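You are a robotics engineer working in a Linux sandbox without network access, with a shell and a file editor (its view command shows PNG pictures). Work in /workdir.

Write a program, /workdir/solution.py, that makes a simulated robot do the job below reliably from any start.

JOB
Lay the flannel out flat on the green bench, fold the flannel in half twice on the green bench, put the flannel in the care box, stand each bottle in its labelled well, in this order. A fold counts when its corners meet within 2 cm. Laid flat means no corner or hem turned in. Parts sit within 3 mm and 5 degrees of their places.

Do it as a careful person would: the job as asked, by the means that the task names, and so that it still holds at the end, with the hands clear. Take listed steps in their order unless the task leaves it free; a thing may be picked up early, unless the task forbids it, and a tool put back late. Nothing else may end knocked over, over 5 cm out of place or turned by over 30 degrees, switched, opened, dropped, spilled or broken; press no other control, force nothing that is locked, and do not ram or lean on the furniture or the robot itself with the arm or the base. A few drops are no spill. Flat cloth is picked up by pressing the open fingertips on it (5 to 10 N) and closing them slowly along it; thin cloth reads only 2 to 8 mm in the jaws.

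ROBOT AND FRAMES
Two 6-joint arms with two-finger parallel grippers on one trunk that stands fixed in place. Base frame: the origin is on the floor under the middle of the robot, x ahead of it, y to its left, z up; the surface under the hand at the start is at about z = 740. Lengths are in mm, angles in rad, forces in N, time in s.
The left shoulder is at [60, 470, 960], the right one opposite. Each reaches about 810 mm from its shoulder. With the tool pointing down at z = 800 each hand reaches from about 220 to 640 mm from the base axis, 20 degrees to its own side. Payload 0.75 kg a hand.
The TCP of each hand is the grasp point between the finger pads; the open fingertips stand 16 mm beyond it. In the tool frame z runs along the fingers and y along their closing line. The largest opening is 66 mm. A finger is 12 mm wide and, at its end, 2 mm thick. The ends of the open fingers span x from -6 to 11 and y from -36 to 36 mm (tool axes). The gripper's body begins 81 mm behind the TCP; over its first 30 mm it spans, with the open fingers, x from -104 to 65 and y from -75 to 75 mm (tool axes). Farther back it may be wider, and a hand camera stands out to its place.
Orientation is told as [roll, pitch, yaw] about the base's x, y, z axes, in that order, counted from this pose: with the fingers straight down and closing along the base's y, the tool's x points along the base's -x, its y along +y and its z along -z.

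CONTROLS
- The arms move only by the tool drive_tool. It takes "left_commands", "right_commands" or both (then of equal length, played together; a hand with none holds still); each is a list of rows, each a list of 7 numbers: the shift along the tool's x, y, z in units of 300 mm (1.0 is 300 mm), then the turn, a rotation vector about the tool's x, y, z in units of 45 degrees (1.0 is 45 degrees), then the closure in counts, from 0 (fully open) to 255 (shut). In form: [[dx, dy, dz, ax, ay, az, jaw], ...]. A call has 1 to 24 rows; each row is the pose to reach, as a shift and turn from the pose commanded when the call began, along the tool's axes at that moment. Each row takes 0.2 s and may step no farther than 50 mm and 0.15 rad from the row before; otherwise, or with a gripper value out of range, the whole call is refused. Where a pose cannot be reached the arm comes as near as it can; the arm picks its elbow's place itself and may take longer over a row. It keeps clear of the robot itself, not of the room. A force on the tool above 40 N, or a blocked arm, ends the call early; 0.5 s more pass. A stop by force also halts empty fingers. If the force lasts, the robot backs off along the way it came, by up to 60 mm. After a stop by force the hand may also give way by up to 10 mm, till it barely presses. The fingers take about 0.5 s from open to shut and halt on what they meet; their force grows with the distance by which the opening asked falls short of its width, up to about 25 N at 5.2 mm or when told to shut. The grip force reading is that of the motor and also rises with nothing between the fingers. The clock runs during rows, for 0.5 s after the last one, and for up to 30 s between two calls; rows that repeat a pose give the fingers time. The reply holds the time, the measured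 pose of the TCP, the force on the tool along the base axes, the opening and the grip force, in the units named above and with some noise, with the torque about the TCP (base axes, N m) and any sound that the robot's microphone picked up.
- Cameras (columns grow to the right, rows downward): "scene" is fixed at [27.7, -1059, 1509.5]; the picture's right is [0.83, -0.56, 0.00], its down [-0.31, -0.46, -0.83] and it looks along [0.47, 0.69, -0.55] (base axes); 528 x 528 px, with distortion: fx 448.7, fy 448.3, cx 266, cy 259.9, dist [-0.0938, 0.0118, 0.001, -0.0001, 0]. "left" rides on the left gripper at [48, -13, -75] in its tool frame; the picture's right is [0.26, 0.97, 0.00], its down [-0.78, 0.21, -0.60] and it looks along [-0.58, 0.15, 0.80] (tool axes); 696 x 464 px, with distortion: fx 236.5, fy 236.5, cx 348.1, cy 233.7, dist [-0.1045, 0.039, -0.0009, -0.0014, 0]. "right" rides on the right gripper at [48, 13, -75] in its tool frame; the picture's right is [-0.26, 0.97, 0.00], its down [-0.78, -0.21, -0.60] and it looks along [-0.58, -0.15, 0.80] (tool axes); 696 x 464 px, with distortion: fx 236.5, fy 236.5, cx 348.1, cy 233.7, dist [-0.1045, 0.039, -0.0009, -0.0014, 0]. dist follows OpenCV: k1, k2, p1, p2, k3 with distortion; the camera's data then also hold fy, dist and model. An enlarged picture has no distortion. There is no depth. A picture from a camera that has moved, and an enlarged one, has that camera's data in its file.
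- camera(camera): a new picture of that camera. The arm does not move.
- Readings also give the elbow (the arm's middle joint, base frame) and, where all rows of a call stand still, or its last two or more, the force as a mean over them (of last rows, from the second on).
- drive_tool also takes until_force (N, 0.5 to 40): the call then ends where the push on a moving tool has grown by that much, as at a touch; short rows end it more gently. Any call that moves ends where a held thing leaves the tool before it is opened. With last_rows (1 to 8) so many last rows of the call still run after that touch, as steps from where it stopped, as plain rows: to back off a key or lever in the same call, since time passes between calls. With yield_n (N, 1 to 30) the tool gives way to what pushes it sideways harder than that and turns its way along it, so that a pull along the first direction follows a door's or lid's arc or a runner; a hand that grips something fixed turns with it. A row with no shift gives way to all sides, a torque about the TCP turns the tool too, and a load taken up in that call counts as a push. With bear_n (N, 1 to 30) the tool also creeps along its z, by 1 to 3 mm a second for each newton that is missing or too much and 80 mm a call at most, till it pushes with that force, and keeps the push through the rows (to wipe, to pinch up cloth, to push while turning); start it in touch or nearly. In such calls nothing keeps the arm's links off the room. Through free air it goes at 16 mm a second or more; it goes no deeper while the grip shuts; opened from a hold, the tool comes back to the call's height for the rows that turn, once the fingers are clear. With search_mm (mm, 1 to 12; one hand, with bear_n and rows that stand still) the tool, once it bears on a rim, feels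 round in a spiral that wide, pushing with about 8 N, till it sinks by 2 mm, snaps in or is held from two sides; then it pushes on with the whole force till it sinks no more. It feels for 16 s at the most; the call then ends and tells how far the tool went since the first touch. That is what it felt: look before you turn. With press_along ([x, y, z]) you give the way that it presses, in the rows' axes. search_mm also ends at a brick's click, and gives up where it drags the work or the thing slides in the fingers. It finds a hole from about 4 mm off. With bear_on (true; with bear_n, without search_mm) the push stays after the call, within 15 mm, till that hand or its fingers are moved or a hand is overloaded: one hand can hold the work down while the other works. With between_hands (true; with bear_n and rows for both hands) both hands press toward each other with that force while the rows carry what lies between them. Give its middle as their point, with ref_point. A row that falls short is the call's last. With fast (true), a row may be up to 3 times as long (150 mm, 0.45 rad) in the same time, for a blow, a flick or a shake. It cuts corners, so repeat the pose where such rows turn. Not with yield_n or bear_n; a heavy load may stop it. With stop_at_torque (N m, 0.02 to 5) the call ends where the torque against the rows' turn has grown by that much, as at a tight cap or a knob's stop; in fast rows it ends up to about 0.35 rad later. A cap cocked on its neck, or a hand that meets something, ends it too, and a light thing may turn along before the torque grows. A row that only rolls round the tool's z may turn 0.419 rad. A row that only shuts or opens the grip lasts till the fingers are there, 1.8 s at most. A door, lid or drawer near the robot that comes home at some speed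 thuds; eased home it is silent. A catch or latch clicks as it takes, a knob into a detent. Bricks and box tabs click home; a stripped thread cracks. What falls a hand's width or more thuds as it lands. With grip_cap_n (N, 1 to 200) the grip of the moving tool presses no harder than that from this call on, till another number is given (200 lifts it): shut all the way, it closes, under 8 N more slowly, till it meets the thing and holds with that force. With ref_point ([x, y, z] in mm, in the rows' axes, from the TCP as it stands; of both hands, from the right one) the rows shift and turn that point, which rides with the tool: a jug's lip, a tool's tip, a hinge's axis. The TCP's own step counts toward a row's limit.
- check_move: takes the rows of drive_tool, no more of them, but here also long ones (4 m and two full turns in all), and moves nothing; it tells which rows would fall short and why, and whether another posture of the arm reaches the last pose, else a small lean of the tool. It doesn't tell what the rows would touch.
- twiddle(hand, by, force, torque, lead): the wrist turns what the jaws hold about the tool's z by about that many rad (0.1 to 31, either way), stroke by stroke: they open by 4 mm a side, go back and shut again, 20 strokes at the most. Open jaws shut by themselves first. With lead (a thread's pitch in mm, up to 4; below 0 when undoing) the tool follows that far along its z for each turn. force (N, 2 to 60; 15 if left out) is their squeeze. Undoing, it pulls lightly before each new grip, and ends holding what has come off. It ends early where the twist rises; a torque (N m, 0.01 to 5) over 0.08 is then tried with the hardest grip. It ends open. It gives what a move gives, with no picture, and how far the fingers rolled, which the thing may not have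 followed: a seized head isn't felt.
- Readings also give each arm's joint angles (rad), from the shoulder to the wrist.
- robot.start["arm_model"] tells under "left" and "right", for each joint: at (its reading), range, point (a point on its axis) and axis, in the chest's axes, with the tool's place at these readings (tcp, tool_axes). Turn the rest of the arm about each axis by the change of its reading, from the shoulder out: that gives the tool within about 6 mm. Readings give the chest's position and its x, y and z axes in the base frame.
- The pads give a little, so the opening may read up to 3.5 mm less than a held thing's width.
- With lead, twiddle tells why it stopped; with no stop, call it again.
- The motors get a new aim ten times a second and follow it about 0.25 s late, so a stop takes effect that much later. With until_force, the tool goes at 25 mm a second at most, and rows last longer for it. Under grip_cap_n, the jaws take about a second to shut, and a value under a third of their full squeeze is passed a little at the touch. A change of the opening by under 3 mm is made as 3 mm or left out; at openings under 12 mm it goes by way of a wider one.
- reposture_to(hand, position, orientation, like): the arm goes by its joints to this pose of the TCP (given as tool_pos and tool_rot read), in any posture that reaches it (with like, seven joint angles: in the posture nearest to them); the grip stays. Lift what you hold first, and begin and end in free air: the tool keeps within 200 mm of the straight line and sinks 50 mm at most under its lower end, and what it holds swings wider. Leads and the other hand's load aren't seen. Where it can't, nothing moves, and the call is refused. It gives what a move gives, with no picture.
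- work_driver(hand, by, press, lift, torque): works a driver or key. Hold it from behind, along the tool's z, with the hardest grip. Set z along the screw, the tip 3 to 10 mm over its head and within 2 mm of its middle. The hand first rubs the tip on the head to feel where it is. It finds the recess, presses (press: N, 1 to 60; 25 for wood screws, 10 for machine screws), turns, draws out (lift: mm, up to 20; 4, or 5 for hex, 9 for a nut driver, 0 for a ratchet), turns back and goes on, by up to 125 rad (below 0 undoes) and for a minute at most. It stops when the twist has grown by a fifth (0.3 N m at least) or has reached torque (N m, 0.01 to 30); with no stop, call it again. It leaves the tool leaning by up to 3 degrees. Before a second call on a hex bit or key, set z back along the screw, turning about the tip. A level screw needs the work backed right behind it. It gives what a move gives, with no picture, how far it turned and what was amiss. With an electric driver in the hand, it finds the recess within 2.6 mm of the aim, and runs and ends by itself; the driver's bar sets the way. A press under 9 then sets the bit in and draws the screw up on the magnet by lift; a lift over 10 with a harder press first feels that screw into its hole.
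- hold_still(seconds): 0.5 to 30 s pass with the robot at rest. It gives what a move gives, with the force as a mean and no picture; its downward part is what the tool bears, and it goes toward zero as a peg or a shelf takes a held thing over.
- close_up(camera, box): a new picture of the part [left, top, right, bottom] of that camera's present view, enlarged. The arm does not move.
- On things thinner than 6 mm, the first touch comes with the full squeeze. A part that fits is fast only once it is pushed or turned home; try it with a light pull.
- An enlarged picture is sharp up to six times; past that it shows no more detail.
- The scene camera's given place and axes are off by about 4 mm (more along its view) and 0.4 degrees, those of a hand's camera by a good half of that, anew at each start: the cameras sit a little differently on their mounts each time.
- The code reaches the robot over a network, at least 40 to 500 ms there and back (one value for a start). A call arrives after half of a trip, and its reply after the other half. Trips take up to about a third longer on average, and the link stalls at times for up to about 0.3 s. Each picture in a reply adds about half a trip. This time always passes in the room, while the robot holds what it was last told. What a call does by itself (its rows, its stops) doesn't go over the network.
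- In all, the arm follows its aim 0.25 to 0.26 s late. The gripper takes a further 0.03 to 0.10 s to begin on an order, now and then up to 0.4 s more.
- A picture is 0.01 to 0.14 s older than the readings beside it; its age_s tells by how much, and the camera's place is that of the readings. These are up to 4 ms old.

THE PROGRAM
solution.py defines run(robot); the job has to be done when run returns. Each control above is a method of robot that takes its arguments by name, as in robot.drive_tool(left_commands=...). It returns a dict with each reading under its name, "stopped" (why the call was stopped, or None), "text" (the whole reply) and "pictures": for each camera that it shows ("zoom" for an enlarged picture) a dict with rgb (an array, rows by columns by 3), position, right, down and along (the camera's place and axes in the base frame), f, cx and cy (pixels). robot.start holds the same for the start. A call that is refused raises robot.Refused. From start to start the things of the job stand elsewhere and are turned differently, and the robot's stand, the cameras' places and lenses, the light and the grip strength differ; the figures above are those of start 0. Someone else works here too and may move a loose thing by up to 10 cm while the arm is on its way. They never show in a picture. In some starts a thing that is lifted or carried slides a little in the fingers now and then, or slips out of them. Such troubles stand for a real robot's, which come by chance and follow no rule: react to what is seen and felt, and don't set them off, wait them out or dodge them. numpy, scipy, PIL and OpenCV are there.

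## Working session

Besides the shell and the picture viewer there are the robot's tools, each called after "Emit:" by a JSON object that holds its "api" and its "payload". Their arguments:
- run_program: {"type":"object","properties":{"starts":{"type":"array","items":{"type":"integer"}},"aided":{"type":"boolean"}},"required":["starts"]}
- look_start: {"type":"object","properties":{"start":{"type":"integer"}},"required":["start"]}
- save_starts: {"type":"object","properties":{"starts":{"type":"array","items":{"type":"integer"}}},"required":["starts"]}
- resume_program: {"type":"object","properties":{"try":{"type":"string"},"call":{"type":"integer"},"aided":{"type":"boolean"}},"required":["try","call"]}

Start 0 reads:
clock: 0.0
left_tool_pos: [348.7, 46.4, 991.4]
left_tool_rot: [0.014, 0.01, -0.005]
left_ft_force: [-1.1, -0.7, 0.1]
left_moment: [0.0, -0.02, 0.0]
left_finger_gap: 66.1
left_grip_force: 0.1
left_joint angles: [0.972, 0.59, 0.0, 0.93, 0.002, 1.639, 0.967]
left_elbow: [182.3, 291.1, 1176.1]
right_tool_pos: [387.3, -409.6, 1073.1]
right_tool_rot: [-0.003, 0.012, 0.0]
right_ft_force: [-0.3, -1.3, 0.9]
right_moment: [-0.01, 0.03, -0.01]
right_finger_gap: 66.1
right_grip_force: 0.1
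right_joint angles: [0.183, -0.079, 0.0, 1.62, 0.0, 1.614, 0.182]
right_elbow: [95.1, -463.0, 1264.0]
chest position: [0.0, 0.0, 959.9]
chest axes: [[1.0, 0.0, 0.0], [0.0, 1.0, 0.0], [0.0, 0.0, 1.0]]
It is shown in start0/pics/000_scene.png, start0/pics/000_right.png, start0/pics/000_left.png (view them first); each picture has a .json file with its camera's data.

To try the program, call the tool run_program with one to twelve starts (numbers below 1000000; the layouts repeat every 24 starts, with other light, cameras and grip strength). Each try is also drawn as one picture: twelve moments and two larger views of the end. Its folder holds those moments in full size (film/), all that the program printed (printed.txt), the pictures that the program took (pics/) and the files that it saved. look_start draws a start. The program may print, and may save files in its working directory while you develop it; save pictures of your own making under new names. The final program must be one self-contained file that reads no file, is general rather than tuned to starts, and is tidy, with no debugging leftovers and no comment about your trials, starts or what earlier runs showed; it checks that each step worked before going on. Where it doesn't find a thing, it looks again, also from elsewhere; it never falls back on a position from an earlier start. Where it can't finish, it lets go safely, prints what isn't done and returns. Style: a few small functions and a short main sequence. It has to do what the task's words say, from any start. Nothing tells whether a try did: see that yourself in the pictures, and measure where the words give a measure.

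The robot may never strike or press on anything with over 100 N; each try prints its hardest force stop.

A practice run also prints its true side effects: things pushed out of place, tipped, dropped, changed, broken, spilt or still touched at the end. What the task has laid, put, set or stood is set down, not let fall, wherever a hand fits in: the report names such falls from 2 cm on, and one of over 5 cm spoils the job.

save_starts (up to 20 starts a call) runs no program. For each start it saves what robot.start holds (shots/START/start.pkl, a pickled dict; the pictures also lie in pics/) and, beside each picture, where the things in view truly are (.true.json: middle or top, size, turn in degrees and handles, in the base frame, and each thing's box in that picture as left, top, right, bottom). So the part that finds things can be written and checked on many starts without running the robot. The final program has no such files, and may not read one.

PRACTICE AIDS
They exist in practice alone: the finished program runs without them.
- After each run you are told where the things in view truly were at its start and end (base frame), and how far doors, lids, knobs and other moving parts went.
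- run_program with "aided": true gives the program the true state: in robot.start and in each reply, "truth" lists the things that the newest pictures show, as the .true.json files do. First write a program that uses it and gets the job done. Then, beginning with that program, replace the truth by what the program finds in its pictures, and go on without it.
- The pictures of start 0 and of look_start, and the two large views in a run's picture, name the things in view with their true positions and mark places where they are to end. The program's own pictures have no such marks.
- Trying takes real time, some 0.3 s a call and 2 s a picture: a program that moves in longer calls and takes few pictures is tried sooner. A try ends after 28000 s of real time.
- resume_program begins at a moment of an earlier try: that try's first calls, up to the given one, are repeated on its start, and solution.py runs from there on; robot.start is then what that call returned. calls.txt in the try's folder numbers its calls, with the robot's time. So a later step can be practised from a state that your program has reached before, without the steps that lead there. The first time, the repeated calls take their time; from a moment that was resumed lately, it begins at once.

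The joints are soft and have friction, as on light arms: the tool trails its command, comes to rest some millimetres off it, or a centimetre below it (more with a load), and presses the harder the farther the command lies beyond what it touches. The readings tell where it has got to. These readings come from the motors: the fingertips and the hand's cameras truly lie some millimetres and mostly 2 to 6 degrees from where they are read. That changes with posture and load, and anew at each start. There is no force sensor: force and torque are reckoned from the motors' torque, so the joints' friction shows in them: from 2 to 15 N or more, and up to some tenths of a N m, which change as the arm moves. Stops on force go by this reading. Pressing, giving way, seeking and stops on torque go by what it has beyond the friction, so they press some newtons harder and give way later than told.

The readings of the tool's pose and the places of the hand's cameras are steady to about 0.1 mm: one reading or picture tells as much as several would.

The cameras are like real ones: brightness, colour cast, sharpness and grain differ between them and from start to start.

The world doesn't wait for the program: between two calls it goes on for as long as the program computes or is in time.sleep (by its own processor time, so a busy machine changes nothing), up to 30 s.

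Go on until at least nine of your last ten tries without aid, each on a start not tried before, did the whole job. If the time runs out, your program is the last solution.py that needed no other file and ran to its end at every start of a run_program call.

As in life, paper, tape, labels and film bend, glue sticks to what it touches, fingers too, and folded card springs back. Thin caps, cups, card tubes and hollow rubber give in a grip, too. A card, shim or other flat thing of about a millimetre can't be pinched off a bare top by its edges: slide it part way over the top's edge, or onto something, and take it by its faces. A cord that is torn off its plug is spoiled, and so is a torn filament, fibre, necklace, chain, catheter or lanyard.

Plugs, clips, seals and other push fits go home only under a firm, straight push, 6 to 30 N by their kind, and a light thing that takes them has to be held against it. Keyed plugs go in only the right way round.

```bash
cd /workdir; ls -laR . | head -60; cat start0/pics/*.json; nproc; free -g; python3 -c "import sys, numpy, scipy, cv2, PIL; print(sys.version, numpy.__version__, scipy.__version__, cv2.__version__)"
```

```text
.:
total 16
drwxr-xr-x  4 agent agent 4096 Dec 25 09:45 .
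drwxr-xr-x 22 root  root  4096 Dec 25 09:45 ..
drwxr-xr-x  2 agent agent 4096 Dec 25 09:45 pics
drwxr-xr-x  3 agent agent 4096 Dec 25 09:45 start0

./pics:
total 8
drwxr-xr-x 2 agent agent 4096 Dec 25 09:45 .
drwxr-xr-x 4 agent agent 4096 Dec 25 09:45 ..

./start0:
total 12
drwxr-xr-x 3 agent agent 4096 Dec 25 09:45 .
drwxr-xr-x 4 agent agent 4096 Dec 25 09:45 ..
drwxr-xr-x 2 agent agent 4096 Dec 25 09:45 pics

./start0/pics:
total 1176
drwxr-xr-x 2 agent agent   4096 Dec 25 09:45 .
drwxr-xr-x 3 agent agent   4096 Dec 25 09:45 ..
-rw-r--r-- 1 agent agent    270 Jan  1  1970 000_left.json
-rw-r--r-- 1 agent agent 439454 Jan  1  1970 000_left.png
-rw-r--r-- 1 agent agent    276 Jan  1  1970 000_right.json
-rw-r--r-- 1 agent agent 366201 Jan  1  1970 000_right.png
-rw-r--r-- 1 agent agent    274 Jan  1  1970 000_scene.json
-rw-r--r-- 1 agent agent 371240 Jan  1  1970 000_scene.png
{"position": [302.2, 32.3, 1066.6], "right": [-0.2514, 0.9677, 0.0179], "down": [0.782, 0.192, 0.593], "along": [0.5704, 0.1631, -0.805], "f": 236.5, "cx": 348.1, "cy": 233.7, "fy": 236.5, "dist": [-0.1045, 0.039, -0.0009, -0.0014, 0], "model": "radial", "age_s": 0.042}{"position": [340.5, -397.5, 1147.9], "right": [0.2548, 0.967, -0.0038], "down": [0.7825, -0.2038, 0.5882], "along": [0.568, -0.1529, -0.8087], "f": 236.5, "cx": 348.1, "cy": 233.7, "fy": 236.5, "dist": [-0.1045, 0.039, -0.0009, -0.0014, 0], "model": "radial", "age_s": 0.037}{"position": [27.7, -1059.0, 1509.5], "right": [0.8283, -0.5603, 0.0], "down": [-0.3108, -0.4595, -0.832], "along": [0.4662, 0.6892, -0.5547], "f": 448.7, "cx": 266.0, "cy": 259.9, "fy": 448.3, "dist": [-0.0938, 0.0118, 0.001, -0.0001, 0], "model": "radial", "age_s": 0.022}2
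               total        used        free      shared  buff/cache   available
Mem:               3           0           3           0           0           3
Swap:              0           0           0
3.13.15 (main, Aug  5 2026, 12:25:43) [GCC 15.3.0] 2.3.5 1.16.1 4.12.0
```

View /workdir/start0/pics/000_scene.png

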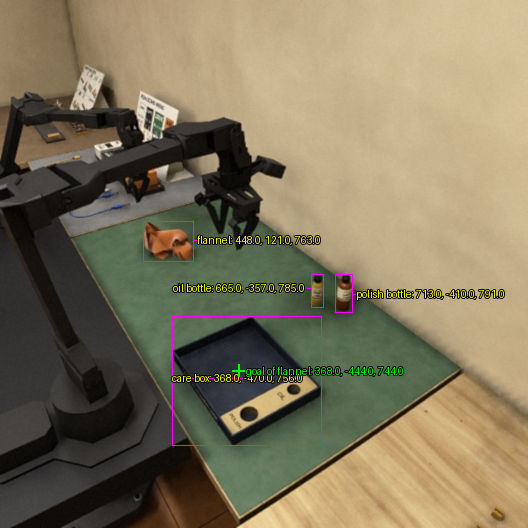

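View /workdir/start0/pics/000_right.png

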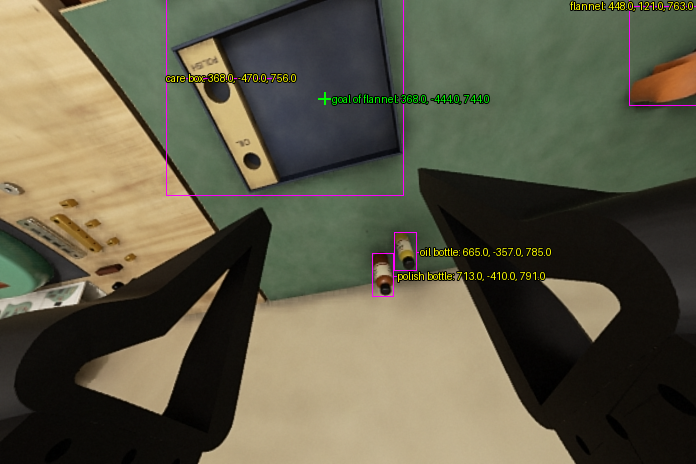

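View /workdir/start0/pics/000_left.png

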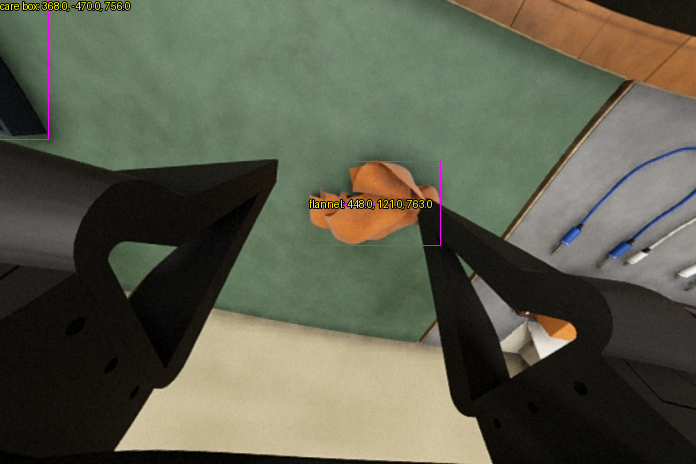

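Emit:
{"api": "save_starts", "payload": {"starts": [0,1,2,3,4,5,6,7,8,9,10,11,12,13,14,15,16,17,18,19]}}

```text
shots/0: start.pkl, pics/000_scene.true.json, pics/000_right.true.json, pics/000_left.true.json
shots/1: start.pkl, pics/000_scene.true.json, pics/000_right.true.json, pics/000_left.true.json
shots/2: start.pkl, pics/000_scene.true.json, pics/000_right.true.json, pics/000_left.true.json
shots/3: start.pkl, pics/000_scene.true.json, pics/000_right.true.json, pics/000_left.true.json
shots/4: start.pkl, pics/000_scene.true.json, pics/000_right.true.json, pics/000_left.true.json
shots/5: start.pkl, pics/000_scene.true.json, pics/000_right.true.json, pics/000_left.true.json
shots/6: start.pkl, pics/000_scene.true.json, pics/000_right.true.json, pics/000_left.true.json
shots/7: start.pkl, pics/000_scene.true.json, pics/000_right.true.json, pics/000_left.true.json
shots/8: start.pkl, pics/000_scene.true.json, pics/000_right.true.json, pics/000_left.true.json
shots/9: start.pkl, pics/000_scene.true.json, pics/000_right.true.json, pics/000_left.true.json
shots/10: start.pkl, pics/000_scene.true.json, pics/000_right.true.json, pics/000_left.true.json
shots/11: start.pkl, pics/000_scene.true.json, pics/000_right.true.json, pics/000_left.true.json
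shots/12: start.pkl, pics/000_scene.true.json, pics/000_right.true.json, pics/000_left.true.json
shots/13: start.pkl, pics/000_scene.true.json, pics/000_right.true.json, pics/000_left.true.json
shots/14: start.pkl, pics/000_scene.true.json, pics/000_right.true.json, pics/000_left.true.json
shots/15: start.pkl, pics/000_scene.true.json, pics/000_right.true.json, pics/000_left.true.json
shots/16: start.pkl, pics/000_scene.true.json, pics/000_right.true.json, pics/000_left.true.json
shots/17: start.pkl, pics/000_scene.true.json, pics/000_right.true.json, pics/000_left.true.json
shots/18: start.pkl, pics/000_scene.true.json, pics/000_right.true.json, pics/000_left.true.json
shots/19: start.pkl, pics/000_scene.true.json, pics/000_right.true.json, pics/000_left.true.json
```

```bash
cd /workdir; ls -R shots/0; cat shots/0/pics/000_scene.true.json; echo; python3 -c "
import pickle
s=pickle.load(open('shots/0/start.pkl','rb'))
for k,v in s.items():
    if k=='pictures':
        for c,p in v.items():
            print(c,{a:(b if a!='rgb' else b.shape) for a,b in p.items()})
    else: print(repr(k),repr(v))
"
```

```text
shots/0:
pics
start.pkl

shots/0/pics:
000_left.json
000_left.png
000_left.true.json
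000_right.json
000_right.png
000_right.true.json
000_scene.json
000_scene.png
000_scene.true.json
{"time_s": 0.0, "things": [{"name": "flannel", "centre": [448.0, 121.0, 763.0], "corners": [[379.0, 126.0, 771.0], [465.0, 24.0, 741.0], [507.0, 115.0, 744.0], [423.0, 225.0, 741.0]], "top_z": 820.0, "own_corners": [[504.0, 111.0, 741.0], [465.0, 24.0, 741.0], [409.0, 71.0, 741.0], [458.0, 191.0, 766.0]], "lies_open": 0.17, "box": [143, 221, 193, 261]}, {"name": "green bench", "top": [498.0, -180.0, 740.0], "size": [1080.0, 580.0], "yaw": -90.0}, {"name": "care box", "top": [368.0, -444.0, 744.0], "size": [208.0, 206.0], "yaw": -90.0}, {"name": "polish bottle", "centre": [713.0, -410.0, 791.0], "size": [36.0, 36.0, 102.0], "yaw": 87.0, "tilt": 0, "foot_top_z": [740.0, 842.0], "box": [335, 274, 352, 312]}, {"name": "oil bottle", "centre": [665.0, -357.0, 785.0], "size": [28.0, 28.0, 90.0], "yaw": 58.0, "tilt": 0, "foot_top_z": [740.0, 830.0], "box": [311, 274, 323, 307]}, {"name": "care box", "centre": [368.0, -470.0, 756.0], "size": [270.0, 216.0, 32.0], "yaw": -90.0, "tilt": 0, "foot_top_z": [740.0, 772.0], "box": [172, 316, 321, 445]}]}
'stopped' None
'text' 'clock: 0.0\nleft_tool_pos: [348.7, 46.4, 991.4]\nleft_tool_rot: [0.014, 0.01, -0.005]\nleft_ft_force: [-1.1, -0.7, 0.1]\nleft_moment: [0.0, -0.02, 0.0]\nleft_finger_gap: 66.1\nleft_grip_force: 0.1\nleft_joint angles: [0.972, 0.59, 0.0, 0.93, 0.002, 1.639, 0.967]\nleft_elbow: [182.3, 291.1, 1176.1]\nright_tool_pos: [387.3, -409.6, 1073.1]\nright_tool_rot: [-0.003, 0.012, 0.0]\nright_ft_force: [-0.3, -1.3, 0.9]\nright_moment: [-0.01, 0.03, -0.01]\nright_finger_gap: 66.1\nright_grip_force: 0.1\nright_joint angles: [0.183, -0.079, 0.0, 1.62, 0.0, 1.614, 0.182]\nright_elbow: [95.1, -463.0, 1264.0]\nchest position: [0.0, 0.0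, 959.9]\nchest axes: [[1.0, 0.0, 0.0], [0.0, 1.0, 0.0], [0.0, 0.0, 1.0]]'
'clock' 0.0
'left_tool_pos' [348.7, 46.4, 991.4]
'left_tool_rot' [0.014, 0.01, -0.005]
'left_ft_force' [-1.1, -0.7, 0.1]
'left_moment' [0.0, -0.02, 0.0]
'left_finger_gap' 66.1
'left_grip_force' 0.1
'left_joint angles' [0.972, 0.59, 0.0, 0.93, 0.002, 1.639, 0.967]
'left_elbow' [182.3, 291.1, 1176.1]
'right_tool_pos' [387.3, -409.6, 1073.1]
'right_tool_rot' [-0.003, 0.012, 0.0]
'right_ft_force' [-0.3, -1.3, 0.9]
'right_moment' [-0.01, 0.03, -0.01]
'right_finger_gap' 66.1
'right_grip_force' 0.1
'right_joint angles' [0.183, -0.079, 0.0, 1.62, 0.0, 1.614, 0.182]
'right_elbow' [95.1, -463.0, 1264.0]
'chest position' [0.0, 0.0, 959.9]
'chest axes' [[1.0, 0.0, 0.0], [0.0, 1.0, 0.0], [0.0, 0.0, 1.0]]
scene {'position': array([   27.7, -1059. ,  1509.5]), 'right': array([ 0.8283, -0.5603,  0.    ]), 'down': array([-0.3108, -0.4595, -0.832 ]), 'along': array([ 0.4662,  0.6892, -0.5547]), 'f': 448.7, 'cx': 266.0, 'cy': 259.9, 'fy': 448.3, 'dist': array([-0.0938,  0.0118,  0.001 , -0.0001,  0.    ]), 'model': 'radial', 'age_s': 0.022, 'rgb': (528, 528, 3)}
right {'position': array([ 340.5, -397.5, 1147.9]), 'right': array([ 0.2548,  0.967 , -0.0038]), 'down': array([ 0.7825, -0.2038,  0.5882]), 'along': array([ 0.568 , -0.1529, -0.8087]), 'f': 236.5, 'cx': 348.1, 'cy': 233.7, 'fy': 236.5, 'dist': array([-0.1045,  0.039 , -0.0009, -0.0014,  0.    ]), 'model': 'radial', 'age_s': 0.037, 'rgb': (464, 696, 3)}
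left {'position': array([ 302.2,   32.3, 1066.6]), 'right': array([-0.2514,  0.9677,  0.0179]), 'down': array([0.782, 0.192, 0.593]), 'along': array([ 0.5704,  0.1631, -0.805 ]), 'f': 236.5, 'cx': 348.1, 'cy': 233.7, 'fy': 236.5, 'dist': array([-0.1045,  0.039 , -0.0009, -0.0014,  0.    ]), 'model': 'radial', 'age_s': 0.042, 'rgb': (464, 696, 3)}
'arm_model' {'left': {'at': [0.97215, 0.59079, 0.00017, 0.92974, 0.00122, 1.63939, 0.96656], 'range': [[-3.05433, 3.05433], [-1.81514, 1.22173], [0.0, 0.0], [0.03491, 3.10669], [-3.05433, 3.05433], [-1.8326, 2.19911], [-3.05433, 3.05433]], 'point': [[60.0, 470.0, -48.1], [60.0, 470.0, 0.0], [60.0, 470.0, 0.0], [182.0, 291.1, 216.0], [294.6, 126.1, 226.1], [350.8, 43.6, 231.1], [349.7, 45.1, 126.4]], 'axis': [[0.0, 0.0, -1.0], [0.8261, 0.5635, 0.0], [0.0, 0.0, 0.0], [0.8261, 0.5635, 0.0], [-0.5627, 0.8251, -0.0504], [0.8262, 0.5634, -0.0012], [0.0112, -0.0143, 0.9998]], 'slides': [False, False, False, False, False, False, False], 'tcp': [348.7, 46.4, 31.4], 'tool_axes': [[-0.9999, 0.0049, 0.0105], [0.0051, 0.9999, 0.0142], [-0.0104, 0.0143, -0.9998]]}, 'right': {'at': [0.18309, -0.07889, 0.0, 1.61967, -0.00052, 1.61426, 0.18134], 'range': [[-3.05433, 3.05433], [-1.81514, 1.22173], [0.0, 0.0], [0.03491, 3.10669], [-3.05433, 3.05433], [-1.8326, 2.19911], [-3.05433, 3.05433]], 'point': [[60.0, -470.0, -48.0], [60.0, -470.0, 0.0], [60.0, -470.0, 0.0], [95.1, -463.5, 303.8], [291.7, -427.1, 309.7], [390.0, -408.9, 312.7], [388.6, -409.2, 208.0]], 'axis': [[0.0, 0.0, 1.0], [-0.182, 0.9833, 0.0], [0.0, 0.0, 0.0], [-0.182, 0.9833, 0.0], [0.9829, 0.1819, 0.0299], [-0.182, 0.9833, -0.0005], [-0.0132, -0.003, -0.9999]], 'slides': [False, False, False, False, False, False, False], 'tcp': [387.4, -409.5, 113.0], 'tool_axes': [[-0.9999, -0.0008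, 0.0124], [-0.0008, 1.0, -0.003], [-0.0124, -0.003, -0.9999]]}}
```

Emit:
{"api": "save_starts", "payload": {"starts": [20,21,22,23,24,25,26,48]}}

```text
shots/20: start.pkl, pics/000_scene.true.json, pics/000_right.true.json, pics/000_left.true.json
shots/21: start.pkl, pics/000_scene.true.json, pics/000_right.true.json, pics/000_left.true.json
shots/22: start.pkl, pics/000_scene.true.json, pics/000_right.true.json, pics/000_left.true.json
shots/23: start.pkl, pics/000_scene.true.json, pics/000_right.true.json, pics/000_left.true.json
shots/24: start.pkl, pics/000_scene.true.json, pics/000_right.true.json, pics/000_left.true.json
shots/25: start.pkl, pics/000_scene.true.json, pics/000_right.true.json, pics/000_left.true.json
shots/26: start.pkl, pics/000_scene.true.json, pics/000_right.true.json, pics/000_left.true.json
shots/48: start.pkl, pics/000_scene.true.json, pics/000_right.true.json, pics/000_left.true.json
```

```bash
cd /workdir; mkdir -p dev; cat > dev/montage.py <<'E'
import sys,cv2,numpy as np
def montage(ims,cols,out=None,labels=None,scale=1.0):
    ims=[cv2.resize(i,None,fx=scale,fy=scale,interpolation=cv2.INTER_AREA if scale<1 else cv2.INTER_CUBIC) if scale!=1 else i.copy() for i in ims]
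    h=max(i.shape[0] for i in ims); w=max(i.shape[1] for i in ims)
    rows=(len(ims)+cols-1)//cols
    M=np.zeros((rows*h,cols*w,3),np.uint8)
    for k,i in enumerate(ims):
        if i.ndim==2: i=cv2.cvtColor(i,cv2.COLOR_GRAY2BGR)
        if labels: cv2.putText(i,str(labels[k]),(4,16),0,0.55,(0,255,255),2)
        M[k//cols*h:k//cols*h+i.shape[0],k%cols*w:k%cols*w+i.shape[1]]=i
    if out: cv2.imwrite(out,M)
    return M
E
cat > dev/a1.py <<'E'
import json,pickle,cv2,numpy as np,sys
sys.path.insert(0,'dev')
from montage import montage
S=list(range(27))+[48]
for s in S:
    st=pickle.load(open(f'shots/{s}/start.pkl','rb'))
    T={}
    for c in ('scene','left','right'):
        for t in json.load(open(f'shots/{s}/pics/000_{c}.true.json'))['things']:
            T[(t['name'],'centre' in t)]=t
    f=T.get(('flannel',True)); b=T.get(('green bench',False)); bx=T.get(('care box',True)); p=T.get(('polish bottle',True)); o=T.get(('oil bottle',True)); g=T.get(('care box',False))
    print(s,'fl',f and (f['centre'],f['lies_open'],f['top_z']),'bench',b and (b['top'],b['size'],b['yaw']),'box',bx and (bx['centre'],bx['size'],bx['yaw']),g and (g['top'],g['size']),'\n    pol',p and (p['centre'],p['size']),'oil',o and (o['centre'],o['size']),'cam',st['pictures']['scene']['position'], 'L',st['left_tool_pos'],'R',st['right_tool_pos'], st['chest position'], st['arm_model']['left']['point'][1])
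for k in range(2):
    ims=[pickle.load(open(f'shots/{s}/start.pkl','rb'))['pictures']['scene']['rgb'][...,::-1] for s in S[k*12:k*12+12]]
    montage(ims,4,f'dev/m{k}.png',S[k*12:k*12+12],0.9)
E
python3 dev/a1.py
```

```text
0 fl ([448.0, 121.0, 763.0], 0.17, 820.0) bench ([498.0, -180.0, 740.0], [1080.0, 580.0], -90.0) box ([368.0, -470.0, 756.0], [270.0, 216.0, 32.0], -90.0) ([368.0, -444.0, 744.0], [208.0, 206.0]) 
    pol ([713.0, -410.0, 791.0], [36.0, 36.0, 102.0]) oil ([665.0, -357.0, 785.0], [28.0, 28.0, 90.0]) cam [   27.7 -1059.   1509.5] L [348.7, 46.4, 991.4] R [387.3, -409.6, 1073.1] [0.0, 0.0, 959.9] [60.0, 470.0, 0.0]
1 fl ([422.0, 139.0, 761.0], 0.28, 817.0) bench ([498.0, -80.0, 740.0], [1080.0, 580.0], -90.0) box ([368.0, -370.0, 756.0], [270.0, 216.0, 32.0], -90.0) ([368.0, -344.0, 744.0], [208.0, 206.0]) 
    pol ([543.0, -327.0, 791.0], [36.0, 36.0, 102.0]) oil ([656.0, -238.0, 785.0], [28.0, 28.0, 90.0]) cam [ 490.9  560.7 1844.3] L [274.4, 89.0, 1078.3] R [339.5, -243.2, 1094.1] [0.1, 0.0, 959.8] [60.0, 470.0, 0.0]
2 fl ([394.0, 102.0, 763.0], 0.24, 805.0) bench ([498.0, -130.0, 740.0], [1080.0, 580.0], -90.0) box ([368.0, -420.0, 756.0], [270.0, 216.0, 32.0], -90.0) ([368.0, -394.0, 744.0], [208.0, 206.0]) 
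    pol ([616.0, -368.0, 791.0], [36.0, 36.0, 102.0]) oil ([696.0, -484.0, 785.0], [28.0, 28.0, 90.0]) cam [  676.1 -1084.1  1467.6] L [345.7, 66.7, 1025.8] R [355.4, -336.3, 1004.4] [0.0, 0.0, 960.0] [60.0, 470.0, 0.0]
3 fl ([356.0, 153.0, 766.0], 0.24, 824.0) bench ([498.0, -180.0, 740.0], [1080.0, 580.0], -90.0) box ([368.0, -470.0, 756.0], [270.0, 216.0, 32.0], -90.0) ([368.0, -444.0, 744.0], [208.0, 206.0]) 
    pol ([718.0, -466.0, 791.0], [36.0, 36.0, 102.0]) oil ([625.0, -499.0, 785.0], [28.0, 28.0, 90.0]) cam [  646.5 -1140.4  1474.4] L [286.0, 33.0, 1055.4] R [291.3, -340.6, 1025.5] [0.1, -0.1, 960.1] [60.0, 470.0, 0.0]
4 fl ([460.0, 199.0, 765.0], 0.24, 812.0) bench ([498.0, -80.0, 740.0], [1080.0, 580.0], -90.0) box ([368.0, -370.0, 756.0], [270.0, 216.0, 32.0], -90.0) ([368.0, -344.0, 744.0], [208.0, 206.0]) 
    pol ([630.0, -526.0, 791.0], [36.0, 36.0, 102.0]) oil ([573.0, -292.0, 785.0], [28.0, 28.0, 90.0]) cam [-233.4 -842.4 1989.8] L [341.3, 90.3, 1043.1] R [338.3, -245.3, 1073.2] [0.1, 0.0, 960.1] [60.0, 470.0, 0.0]
5 fl ([389.0, 224.0, 762.0], 0.28, 808.0) bench ([548.0, -30.0, 740.0], [1080.0, 580.0], -90.0) box None ([418.0, -294.0, 744.0], [208.0, 206.0]) 
    pol ([599.0, -290.0, 791.0], [36.0, 36.0, 102.0]) oil ([685.0, -476.0, 785.0], [28.0, 28.0, 90.0]) cam [  397.2 -1056.   2074. ] L [272.6, 95.0, 1057.4] R [303.5, -738.4, 1006.6] [0.1, 0.0, 959.9] [60.0, 470.0, 0.0]
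6 fl ([501.0, 163.0, 764.0], 0.23, 814.0) bench ([548.0, -130.0, 740.0], [1080.0, 580.0], -90.0) box ([418.0, -420.0, 756.0], [270.0, 216.0, 32.0], -90.0) ([418.0, -394.0, 744.0], [208.0, 206.0]) 
    pol ([671.0, -431.0, 791.0], [36.0, 36.0, 102.0]) oil ([664.0, -347.0, 785.0], [28.0, 28.0, 90.0]) cam [  49.1 -802.1 1735.7] L [350.6, 27.4, 964.9] R [258.6, -772.8, 1005.8] [-0.0, 0.1, 960.0] [60.0, 470.0, 0.0]
7 fl ([424.0, 238.0, 760.0], 0.26, 803.0) bench ([548.0, 20.0, 740.0], [1080.0, 580.0], -90.0) box None ([418.0, -244.0, 744.0], [208.0, 206.0]) 
    pol ([605.0, -277.0, 791.0], [36.0, 36.0, 102.0]) oil ([603.0, -184.0, 785.0], [28.0, 28.0, 90.0]) cam [  669.1 -1052.7  1479.1] L [380.2, 171.2, 990.0] R [337.9, -702.3, 1017.3] [0.1, -0.0, 959.9] [60.0, 470.0, 0.0]
8 fl ([387.0, 231.0, 759.0], 0.24, 793.0) bench ([498.0, -80.0, 740.0], [1080.0, 580.0], -90.0) box ([368.0, -370.0, 756.0], [270.0, 216.0, 32.0], -90.0) ([368.0, -344.0, 744.0], [208.0, 206.0]) 
    pol ([633.0, -211.0, 791.0], [36.0, 36.0, 102.0]) oil ([541.0, -353.0, 785.0], [28.0, 28.0, 90.0]) cam [ -849.2 -1689.3  2103.1] L [341.0, 88.6, 965.6] R [463.6, -332.4, 990.7] [0.1, 0.1, 960.0] [60.0, 470.0, 0.0]
9 fl ([495.0, 362.0, 763.0], 0.25, 803.0) bench ([598.0, 20.0, 740.0], [1080.0, 580.0], -90.0) box None ([468.0, -244.0, 744.0], [208.0, 206.0]) 
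    pol ([709.0, -231.0, 791.0], [36.0, 36.0, 102.0]) oil ([734.0, -336.0, 785.0], [28.0, 28.0, 90.0]) cam [ 394.9  920.3 2036.9] L [366.5, 199.8, 1015.8] R [333.1, -709.0, 1043.2] [0.0, -0.1, 960.2] [60.0, 470.0, 0.0]
10 fl ([456.0, 218.0, 766.0], 0.24, 811.0) bench ([598.0, -80.0, 740.0], [1080.0, 580.0], -90.0) box None ([468.0, -344.0, 744.0], [208.0, 206.0]) 
    pol ([757.0, -342.0, 791.0], [36.0, 36.0, 102.0]) oil ([651.0, -315.0, 785.0], [28.0, 28.0, 90.0]) cam [ 513.1  500.9 1841.9] L [342.1, 81.1, 965.7] R [291.0, -748.4, 1054.7] [-0.0, 0.0, 959.9] [60.0, 470.0, 0.0]
11 fl ([526.0, 308.0, 762.0], 0.22, 823.0) bench ([548.0, -30.0, 740.0], [1080.0, 580.0], -90.0) box None ([418.0, -294.0, 744.0], [208.0, 206.0]) 
    pol ([657.0, -338.0, 791.0], [36.0, 36.0, 102.0]) oil ([662.0, -428.0, 785.0], [28.0, 28.0, 90.0]) cam [ 339.   535.7 1849. ] L [342.5, 83.1, 1010.8] R [304.0, -739.1, 1064.7] [-0.0, -0.1, 960.0] [60.0, 470.0, 0.0]
12 fl ([478.0, 189.0, 765.0], 0.24, 821.0) bench ([498.0, -80.0, 740.0], [1080.0, 580.0], -90.0) box None ([368.0, -344.0, 744.0], [208.0, 206.0]) 
    pol ([622.0, -233.0, 791.0], [36.0, 36.0, 102.0]) oil ([704.0, -268.0, 785.0], [28.0, 28.0, 90.0]) cam [ 626.1 -989.8 1646.7] L [337.6, 104.0, 1016.9] R [293.8, -747.6, 1050.4] [0.1, -0.1, 960.1] [60.0, 470.0, 0.0]
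13 fl ([464.0, 234.0, 765.0], 0.23, 804.0) bench ([498.0, -80.0, 740.0], [1080.0, 580.0], -90.0) box ([368.0, -370.0, 756.0], [270.0, 216.0, 32.0], -90.0) ([368.0, -344.0, 744.0], [208.0, 206.0]) 
    pol ([613.0, -206.0, 791.0], [36.0, 36.0, 102.0]) oil ([668.0, -443.0, 785.0], [28.0, 28.0, 90.0]) cam [  668.3 -1082.1  2038.5] L [341.0, 90.7, 1040.9] R [283.8, -754.5, 1004.3] [0.0, -0.1, 960.0] [60.0, 470.0, 0.0]
14 fl ([449.0, 288.0, 760.0], 0.23, 811.0) bench ([548.0, 20.0, 740.0], [1080.0, 580.0], -90.0) box None ([418.0, -244.0, 744.0], [208.0, 206.0]) 
    pol ([581.0, -433.0, 791.0], [36.0, 36.0, 102.0]) oil ([648.0, -292.0, 785.0], [28.0, 28.0, 90.0]) cam [ 220.6 1129.2 1778.1] L [269.8, 103.8, 1060.2] R [326.0, -717.6, 1062.3] [-0.1, -0.0, 959.9] [60.0, 470.0, 0.0]
15 fl ([359.0, 308.0, 767.0], 0.2, 817.0) bench ([498.0, 20.0, 740.0], [1080.0, 580.0], -90.0) box None ([368.0, -244.0, 744.0], [208.0, 206.0]) 
    pol ([571.0, -374.0, 791.0], [36.0, 36.0, 102.0]) oil ([582.0, -58.0, 785.0], [28.0, 28.0, 90.0]) cam [ 634.5 -888.8 1694.6] L [301.5, 184.9, 1091.6] R [341.8, -699.4, 1077.3] [-0.0, 0.1, 959.9] [60.0, 470.0, 0.0]
16 fl ([432.0, 366.0, 761.0], 0.23, 806.0) bench ([498.0, 20.0, 740.0], [1080.0, 580.0], -90.0) box None ([368.0, -244.0, 744.0], [208.0, 206.0]) 
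    pol ([532.0, -155.0, 791.0], [36.0, 36.0, 102.0]) oil ([616.0, -323.0, 785.0], [28.0, 28.0, 90.0]) cam [ 571.   792.7 1663.4] L [325.3, 138.6, 1062.1] R [338.8, -701.4, 1025.3] [-0.1, 0.1, 960.0] [60.0, 470.0, 0.0]
17 fl ([385.0, 196.0, 764.0], 0.22, 807.0) bench ([498.0, -80.0, 740.0], [1080.0, 580.0], -90.0) box ([368.0, -370.0, 756.0], [270.0, 216.0, 32.0], -90.0) ([368.0, -344.0, 744.0], [208.0, 206.0]) 
    pol ([663.0, -259.0, 791.0], [36.0, 36.0, 102.0]) oil ([545.0, -346.0, 785.0], [28.0, 28.0, 90.0]) cam [ 360.   816.8 2038.6] L [273.6, 93.2, 1069.9] R [285.9, -752.2, 984.7] [-0.1, 0.1, 960.1] [60.0, 470.0, 0.0]
18 fl ([461.0, 294.0, 762.0], 0.25, 808.0) bench ([598.0, 20.0, 740.0], [1080.0, 580.0], -90.0) box None ([468.0, -244.0, 744.0], [208.0, 206.0]) 
    pol ([680.0, -195.0, 791.0], [36.0, 36.0, 102.0]) oil ([502.0, -76.0, 785.0], [28.0, 28.0, 90.0]) cam [  403.9 -1013.   1548.2] L [324.2, 139.7, 1030.1] R [344.5, -692.5, 964.2] [-0.1, 0.0, 960.0] [60.0, 470.0, 0.0]
19 fl ([453.0, 261.0, 764.0], 0.22, 818.0) bench ([548.0, -30.0, 740.0], [1080.0, 580.0], -90.0) box None ([418.0, -294.0, 744.0], [208.0, 206.0]) 
    pol ([687.0, -327.0, 791.0], [36.0, 36.0, 102.0]) oil ([577.0, -341.0, 785.0], [28.0, 28.0, 90.0]) cam [ 405.6  845.4 1533.8] L [277.1, 81.6, 1071.0] R [308.7, -734.5, 1049.5] [0.0, 0.1, 960.1] [60.0, 470.0, 0.0]
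20 fl ([374.0, 155.0, 759.0], 0.3, 801.0) bench ([498.0, -80.0, 740.0], [1080.0, 580.0], -90.0) box ([368.0, -370.0, 756.0], [270.0, 216.0, 32.0], -90.0) ([368.0, -344.0, 744.0], [208.0, 206.0]) 
    pol ([747.0, -301.0, 791.0], [36.0, 36.0, 102.0]) oil ([559.0, -325.0, 785.0], [28.0, 28.0, 90.0]) cam [ 403.1  697.7 1732.1] L [341.6, 86.8, 1021.0] R [406.2, -303.7, 1009.5] [-0.1, -0.0, 959.9] [60.0, 470.0, 0.0]
21 fl ([438.0, 212.0, 766.0], 0.23, 806.0) bench ([548.0, -30.0, 740.0], [1080.0, 580.0], -90.0) box None ([418.0, -294.0, 744.0], [208.0, 206.0]) 
    pol ([650.0, -289.0, 791.0], [36.0, 36.0, 102.0]) oil ([662.0, -366.0, 785.0], [28.0, 28.0, 90.0]) cam [ 646.9  520.1 1856.4] L [334.9, 111.6, 1020.2] R [309.6, -733.8, 1062.2] [0.1, 0.1, 960.0] [60.0, 470.0, 0.0]
22 fl ([372.0, 298.0, 759.0], 0.25, 805.0) bench ([498.0, 20.0, 740.0], [1080.0, 580.0], -90.0) box ([368.0, -270.0, 756.0], [270.0, 216.0, 32.0], -90.0) ([368.0, -244.0, 744.0], [208.0, 206.0]) 
    pol ([594.0, -344.0, 791.0], [36.0, 36.0, 102.0]) oil ([500.0, -66.0, 785.0], [28.0, 28.0, 90.0]) cam [ 654.4 -759.2 1702.5] L [325.3, 136.2, 1001.3] R [391.3, -141.1, 966.6] [-0.0, -0.0, 959.9] [60.0, 470.0, 0.0]
23 fl ([481.0, 212.0, 763.0], 0.26, 813.0) bench ([498.0, -80.0, 740.0], [1080.0, 580.0], -90.0) box None ([368.0, -344.0, 744.0], [208.0, 206.0]) 
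    pol ([528.0, -308.0, 791.0], [36.0, 36.0, 102.0]) oil ([637.0, -235.0, 785.0], [28.0, 28.0, 90.0]) cam [ 270.2 -913.9 1724.8] L [333.5, 115.8, 1003.0] R [290.3, -750.9, 1051.5] [0.1, -0.0, 959.9] [60.0, 470.0, 0.0]
24 fl ([448.0, 121.0, 763.0], 0.17, 820.0) bench ([498.0, -180.0, 740.0], [1080.0, 580.0], -90.0) box ([368.0, -470.0, 756.0], [270.0, 216.0, 32.0], -90.0) ([368.0, -444.0, 744.0], [208.0, 206.0]) 
    pol ([713.0, -410.0, 791.0], [36.0, 36.0, 102.0]) oil ([665.0, -357.0, 785.0], [28.0, 28.0, 90.0]) cam [  441.9 -1100.3  1577.3] L [347.6, 56.2, 1008.8] R [228.2, -786.3, 997.5] [-0.1, 0.1, 960.1] [60.0, 470.0, 0.0]
25 fl ([423.0, 139.0, 761.0], 0.28, 817.0) bench ([498.0, -80.0, 740.0], [1080.0, 580.0], -90.0) box ([368.0, -370.0, 756.0], [270.0, 216.0, 32.0], -90.0) ([368.0, -344.0, 744.0], [208.0, 206.0]) 
    pol ([543.0, -327.0, 791.0], [36.0, 36.0, 102.0]) oil ([656.0, -238.0, 785.0], [28.0, 28.0, 90.0]) cam [ 540.5  768.  1651.5] L [278.0, 76.2, 1054.4] R [417.0, -303.4, 1059.0] [-0.1, -0.1, 959.9] [60.0, 470.0, 0.0]
26 fl ([394.0, 102.0, 763.0], 0.24, 805.0) bench ([498.0, -130.0, 740.0], [1080.0, 580.0], -90.0) box ([368.0, -420.0, 756.0], [270.0, 216.0, 32.0], -90.0) ([368.0, -394.0, 744.0], [208.0, 206.0]) 
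    pol ([616.0, -368.0, 791.0], [36.0, 36.0, 102.0]) oil ([696.0, -484.0, 785.0], [28.0, 28.0, 90.0]) cam [ 451.6  749.4 1526.1] L [349.4, 41.2, 993.1] R [248.0, -779.6, 1017.6] [-0.0, 0.0, 960.2] [60.0, 470.0, 0.0]
48 fl ([448.0, 121.0, 763.0], 0.17, 820.0) bench ([498.0, -180.0, 740.0], [1080.0, 580.0], -90.0) box ([368.0, -470.0, 756.0], [270.0, 216.0, 32.0], -90.0) ([368.0, -444.0, 744.0], [208.0, 206.0]) 
    pol ([713.0, -410.0, 791.0], [36.0, 36.0, 102.0]) oil ([665.0, -357.0, 785.0], [28.0, 28.0, 90.0]) cam [  545.5 -1421.7  2328.2] L [284.2, 48.3, 1063.4] R [356.7, -299.5, 1008.2] [0.1, -0.0, 959.9] [60.0, 470.0, 0.0]
```

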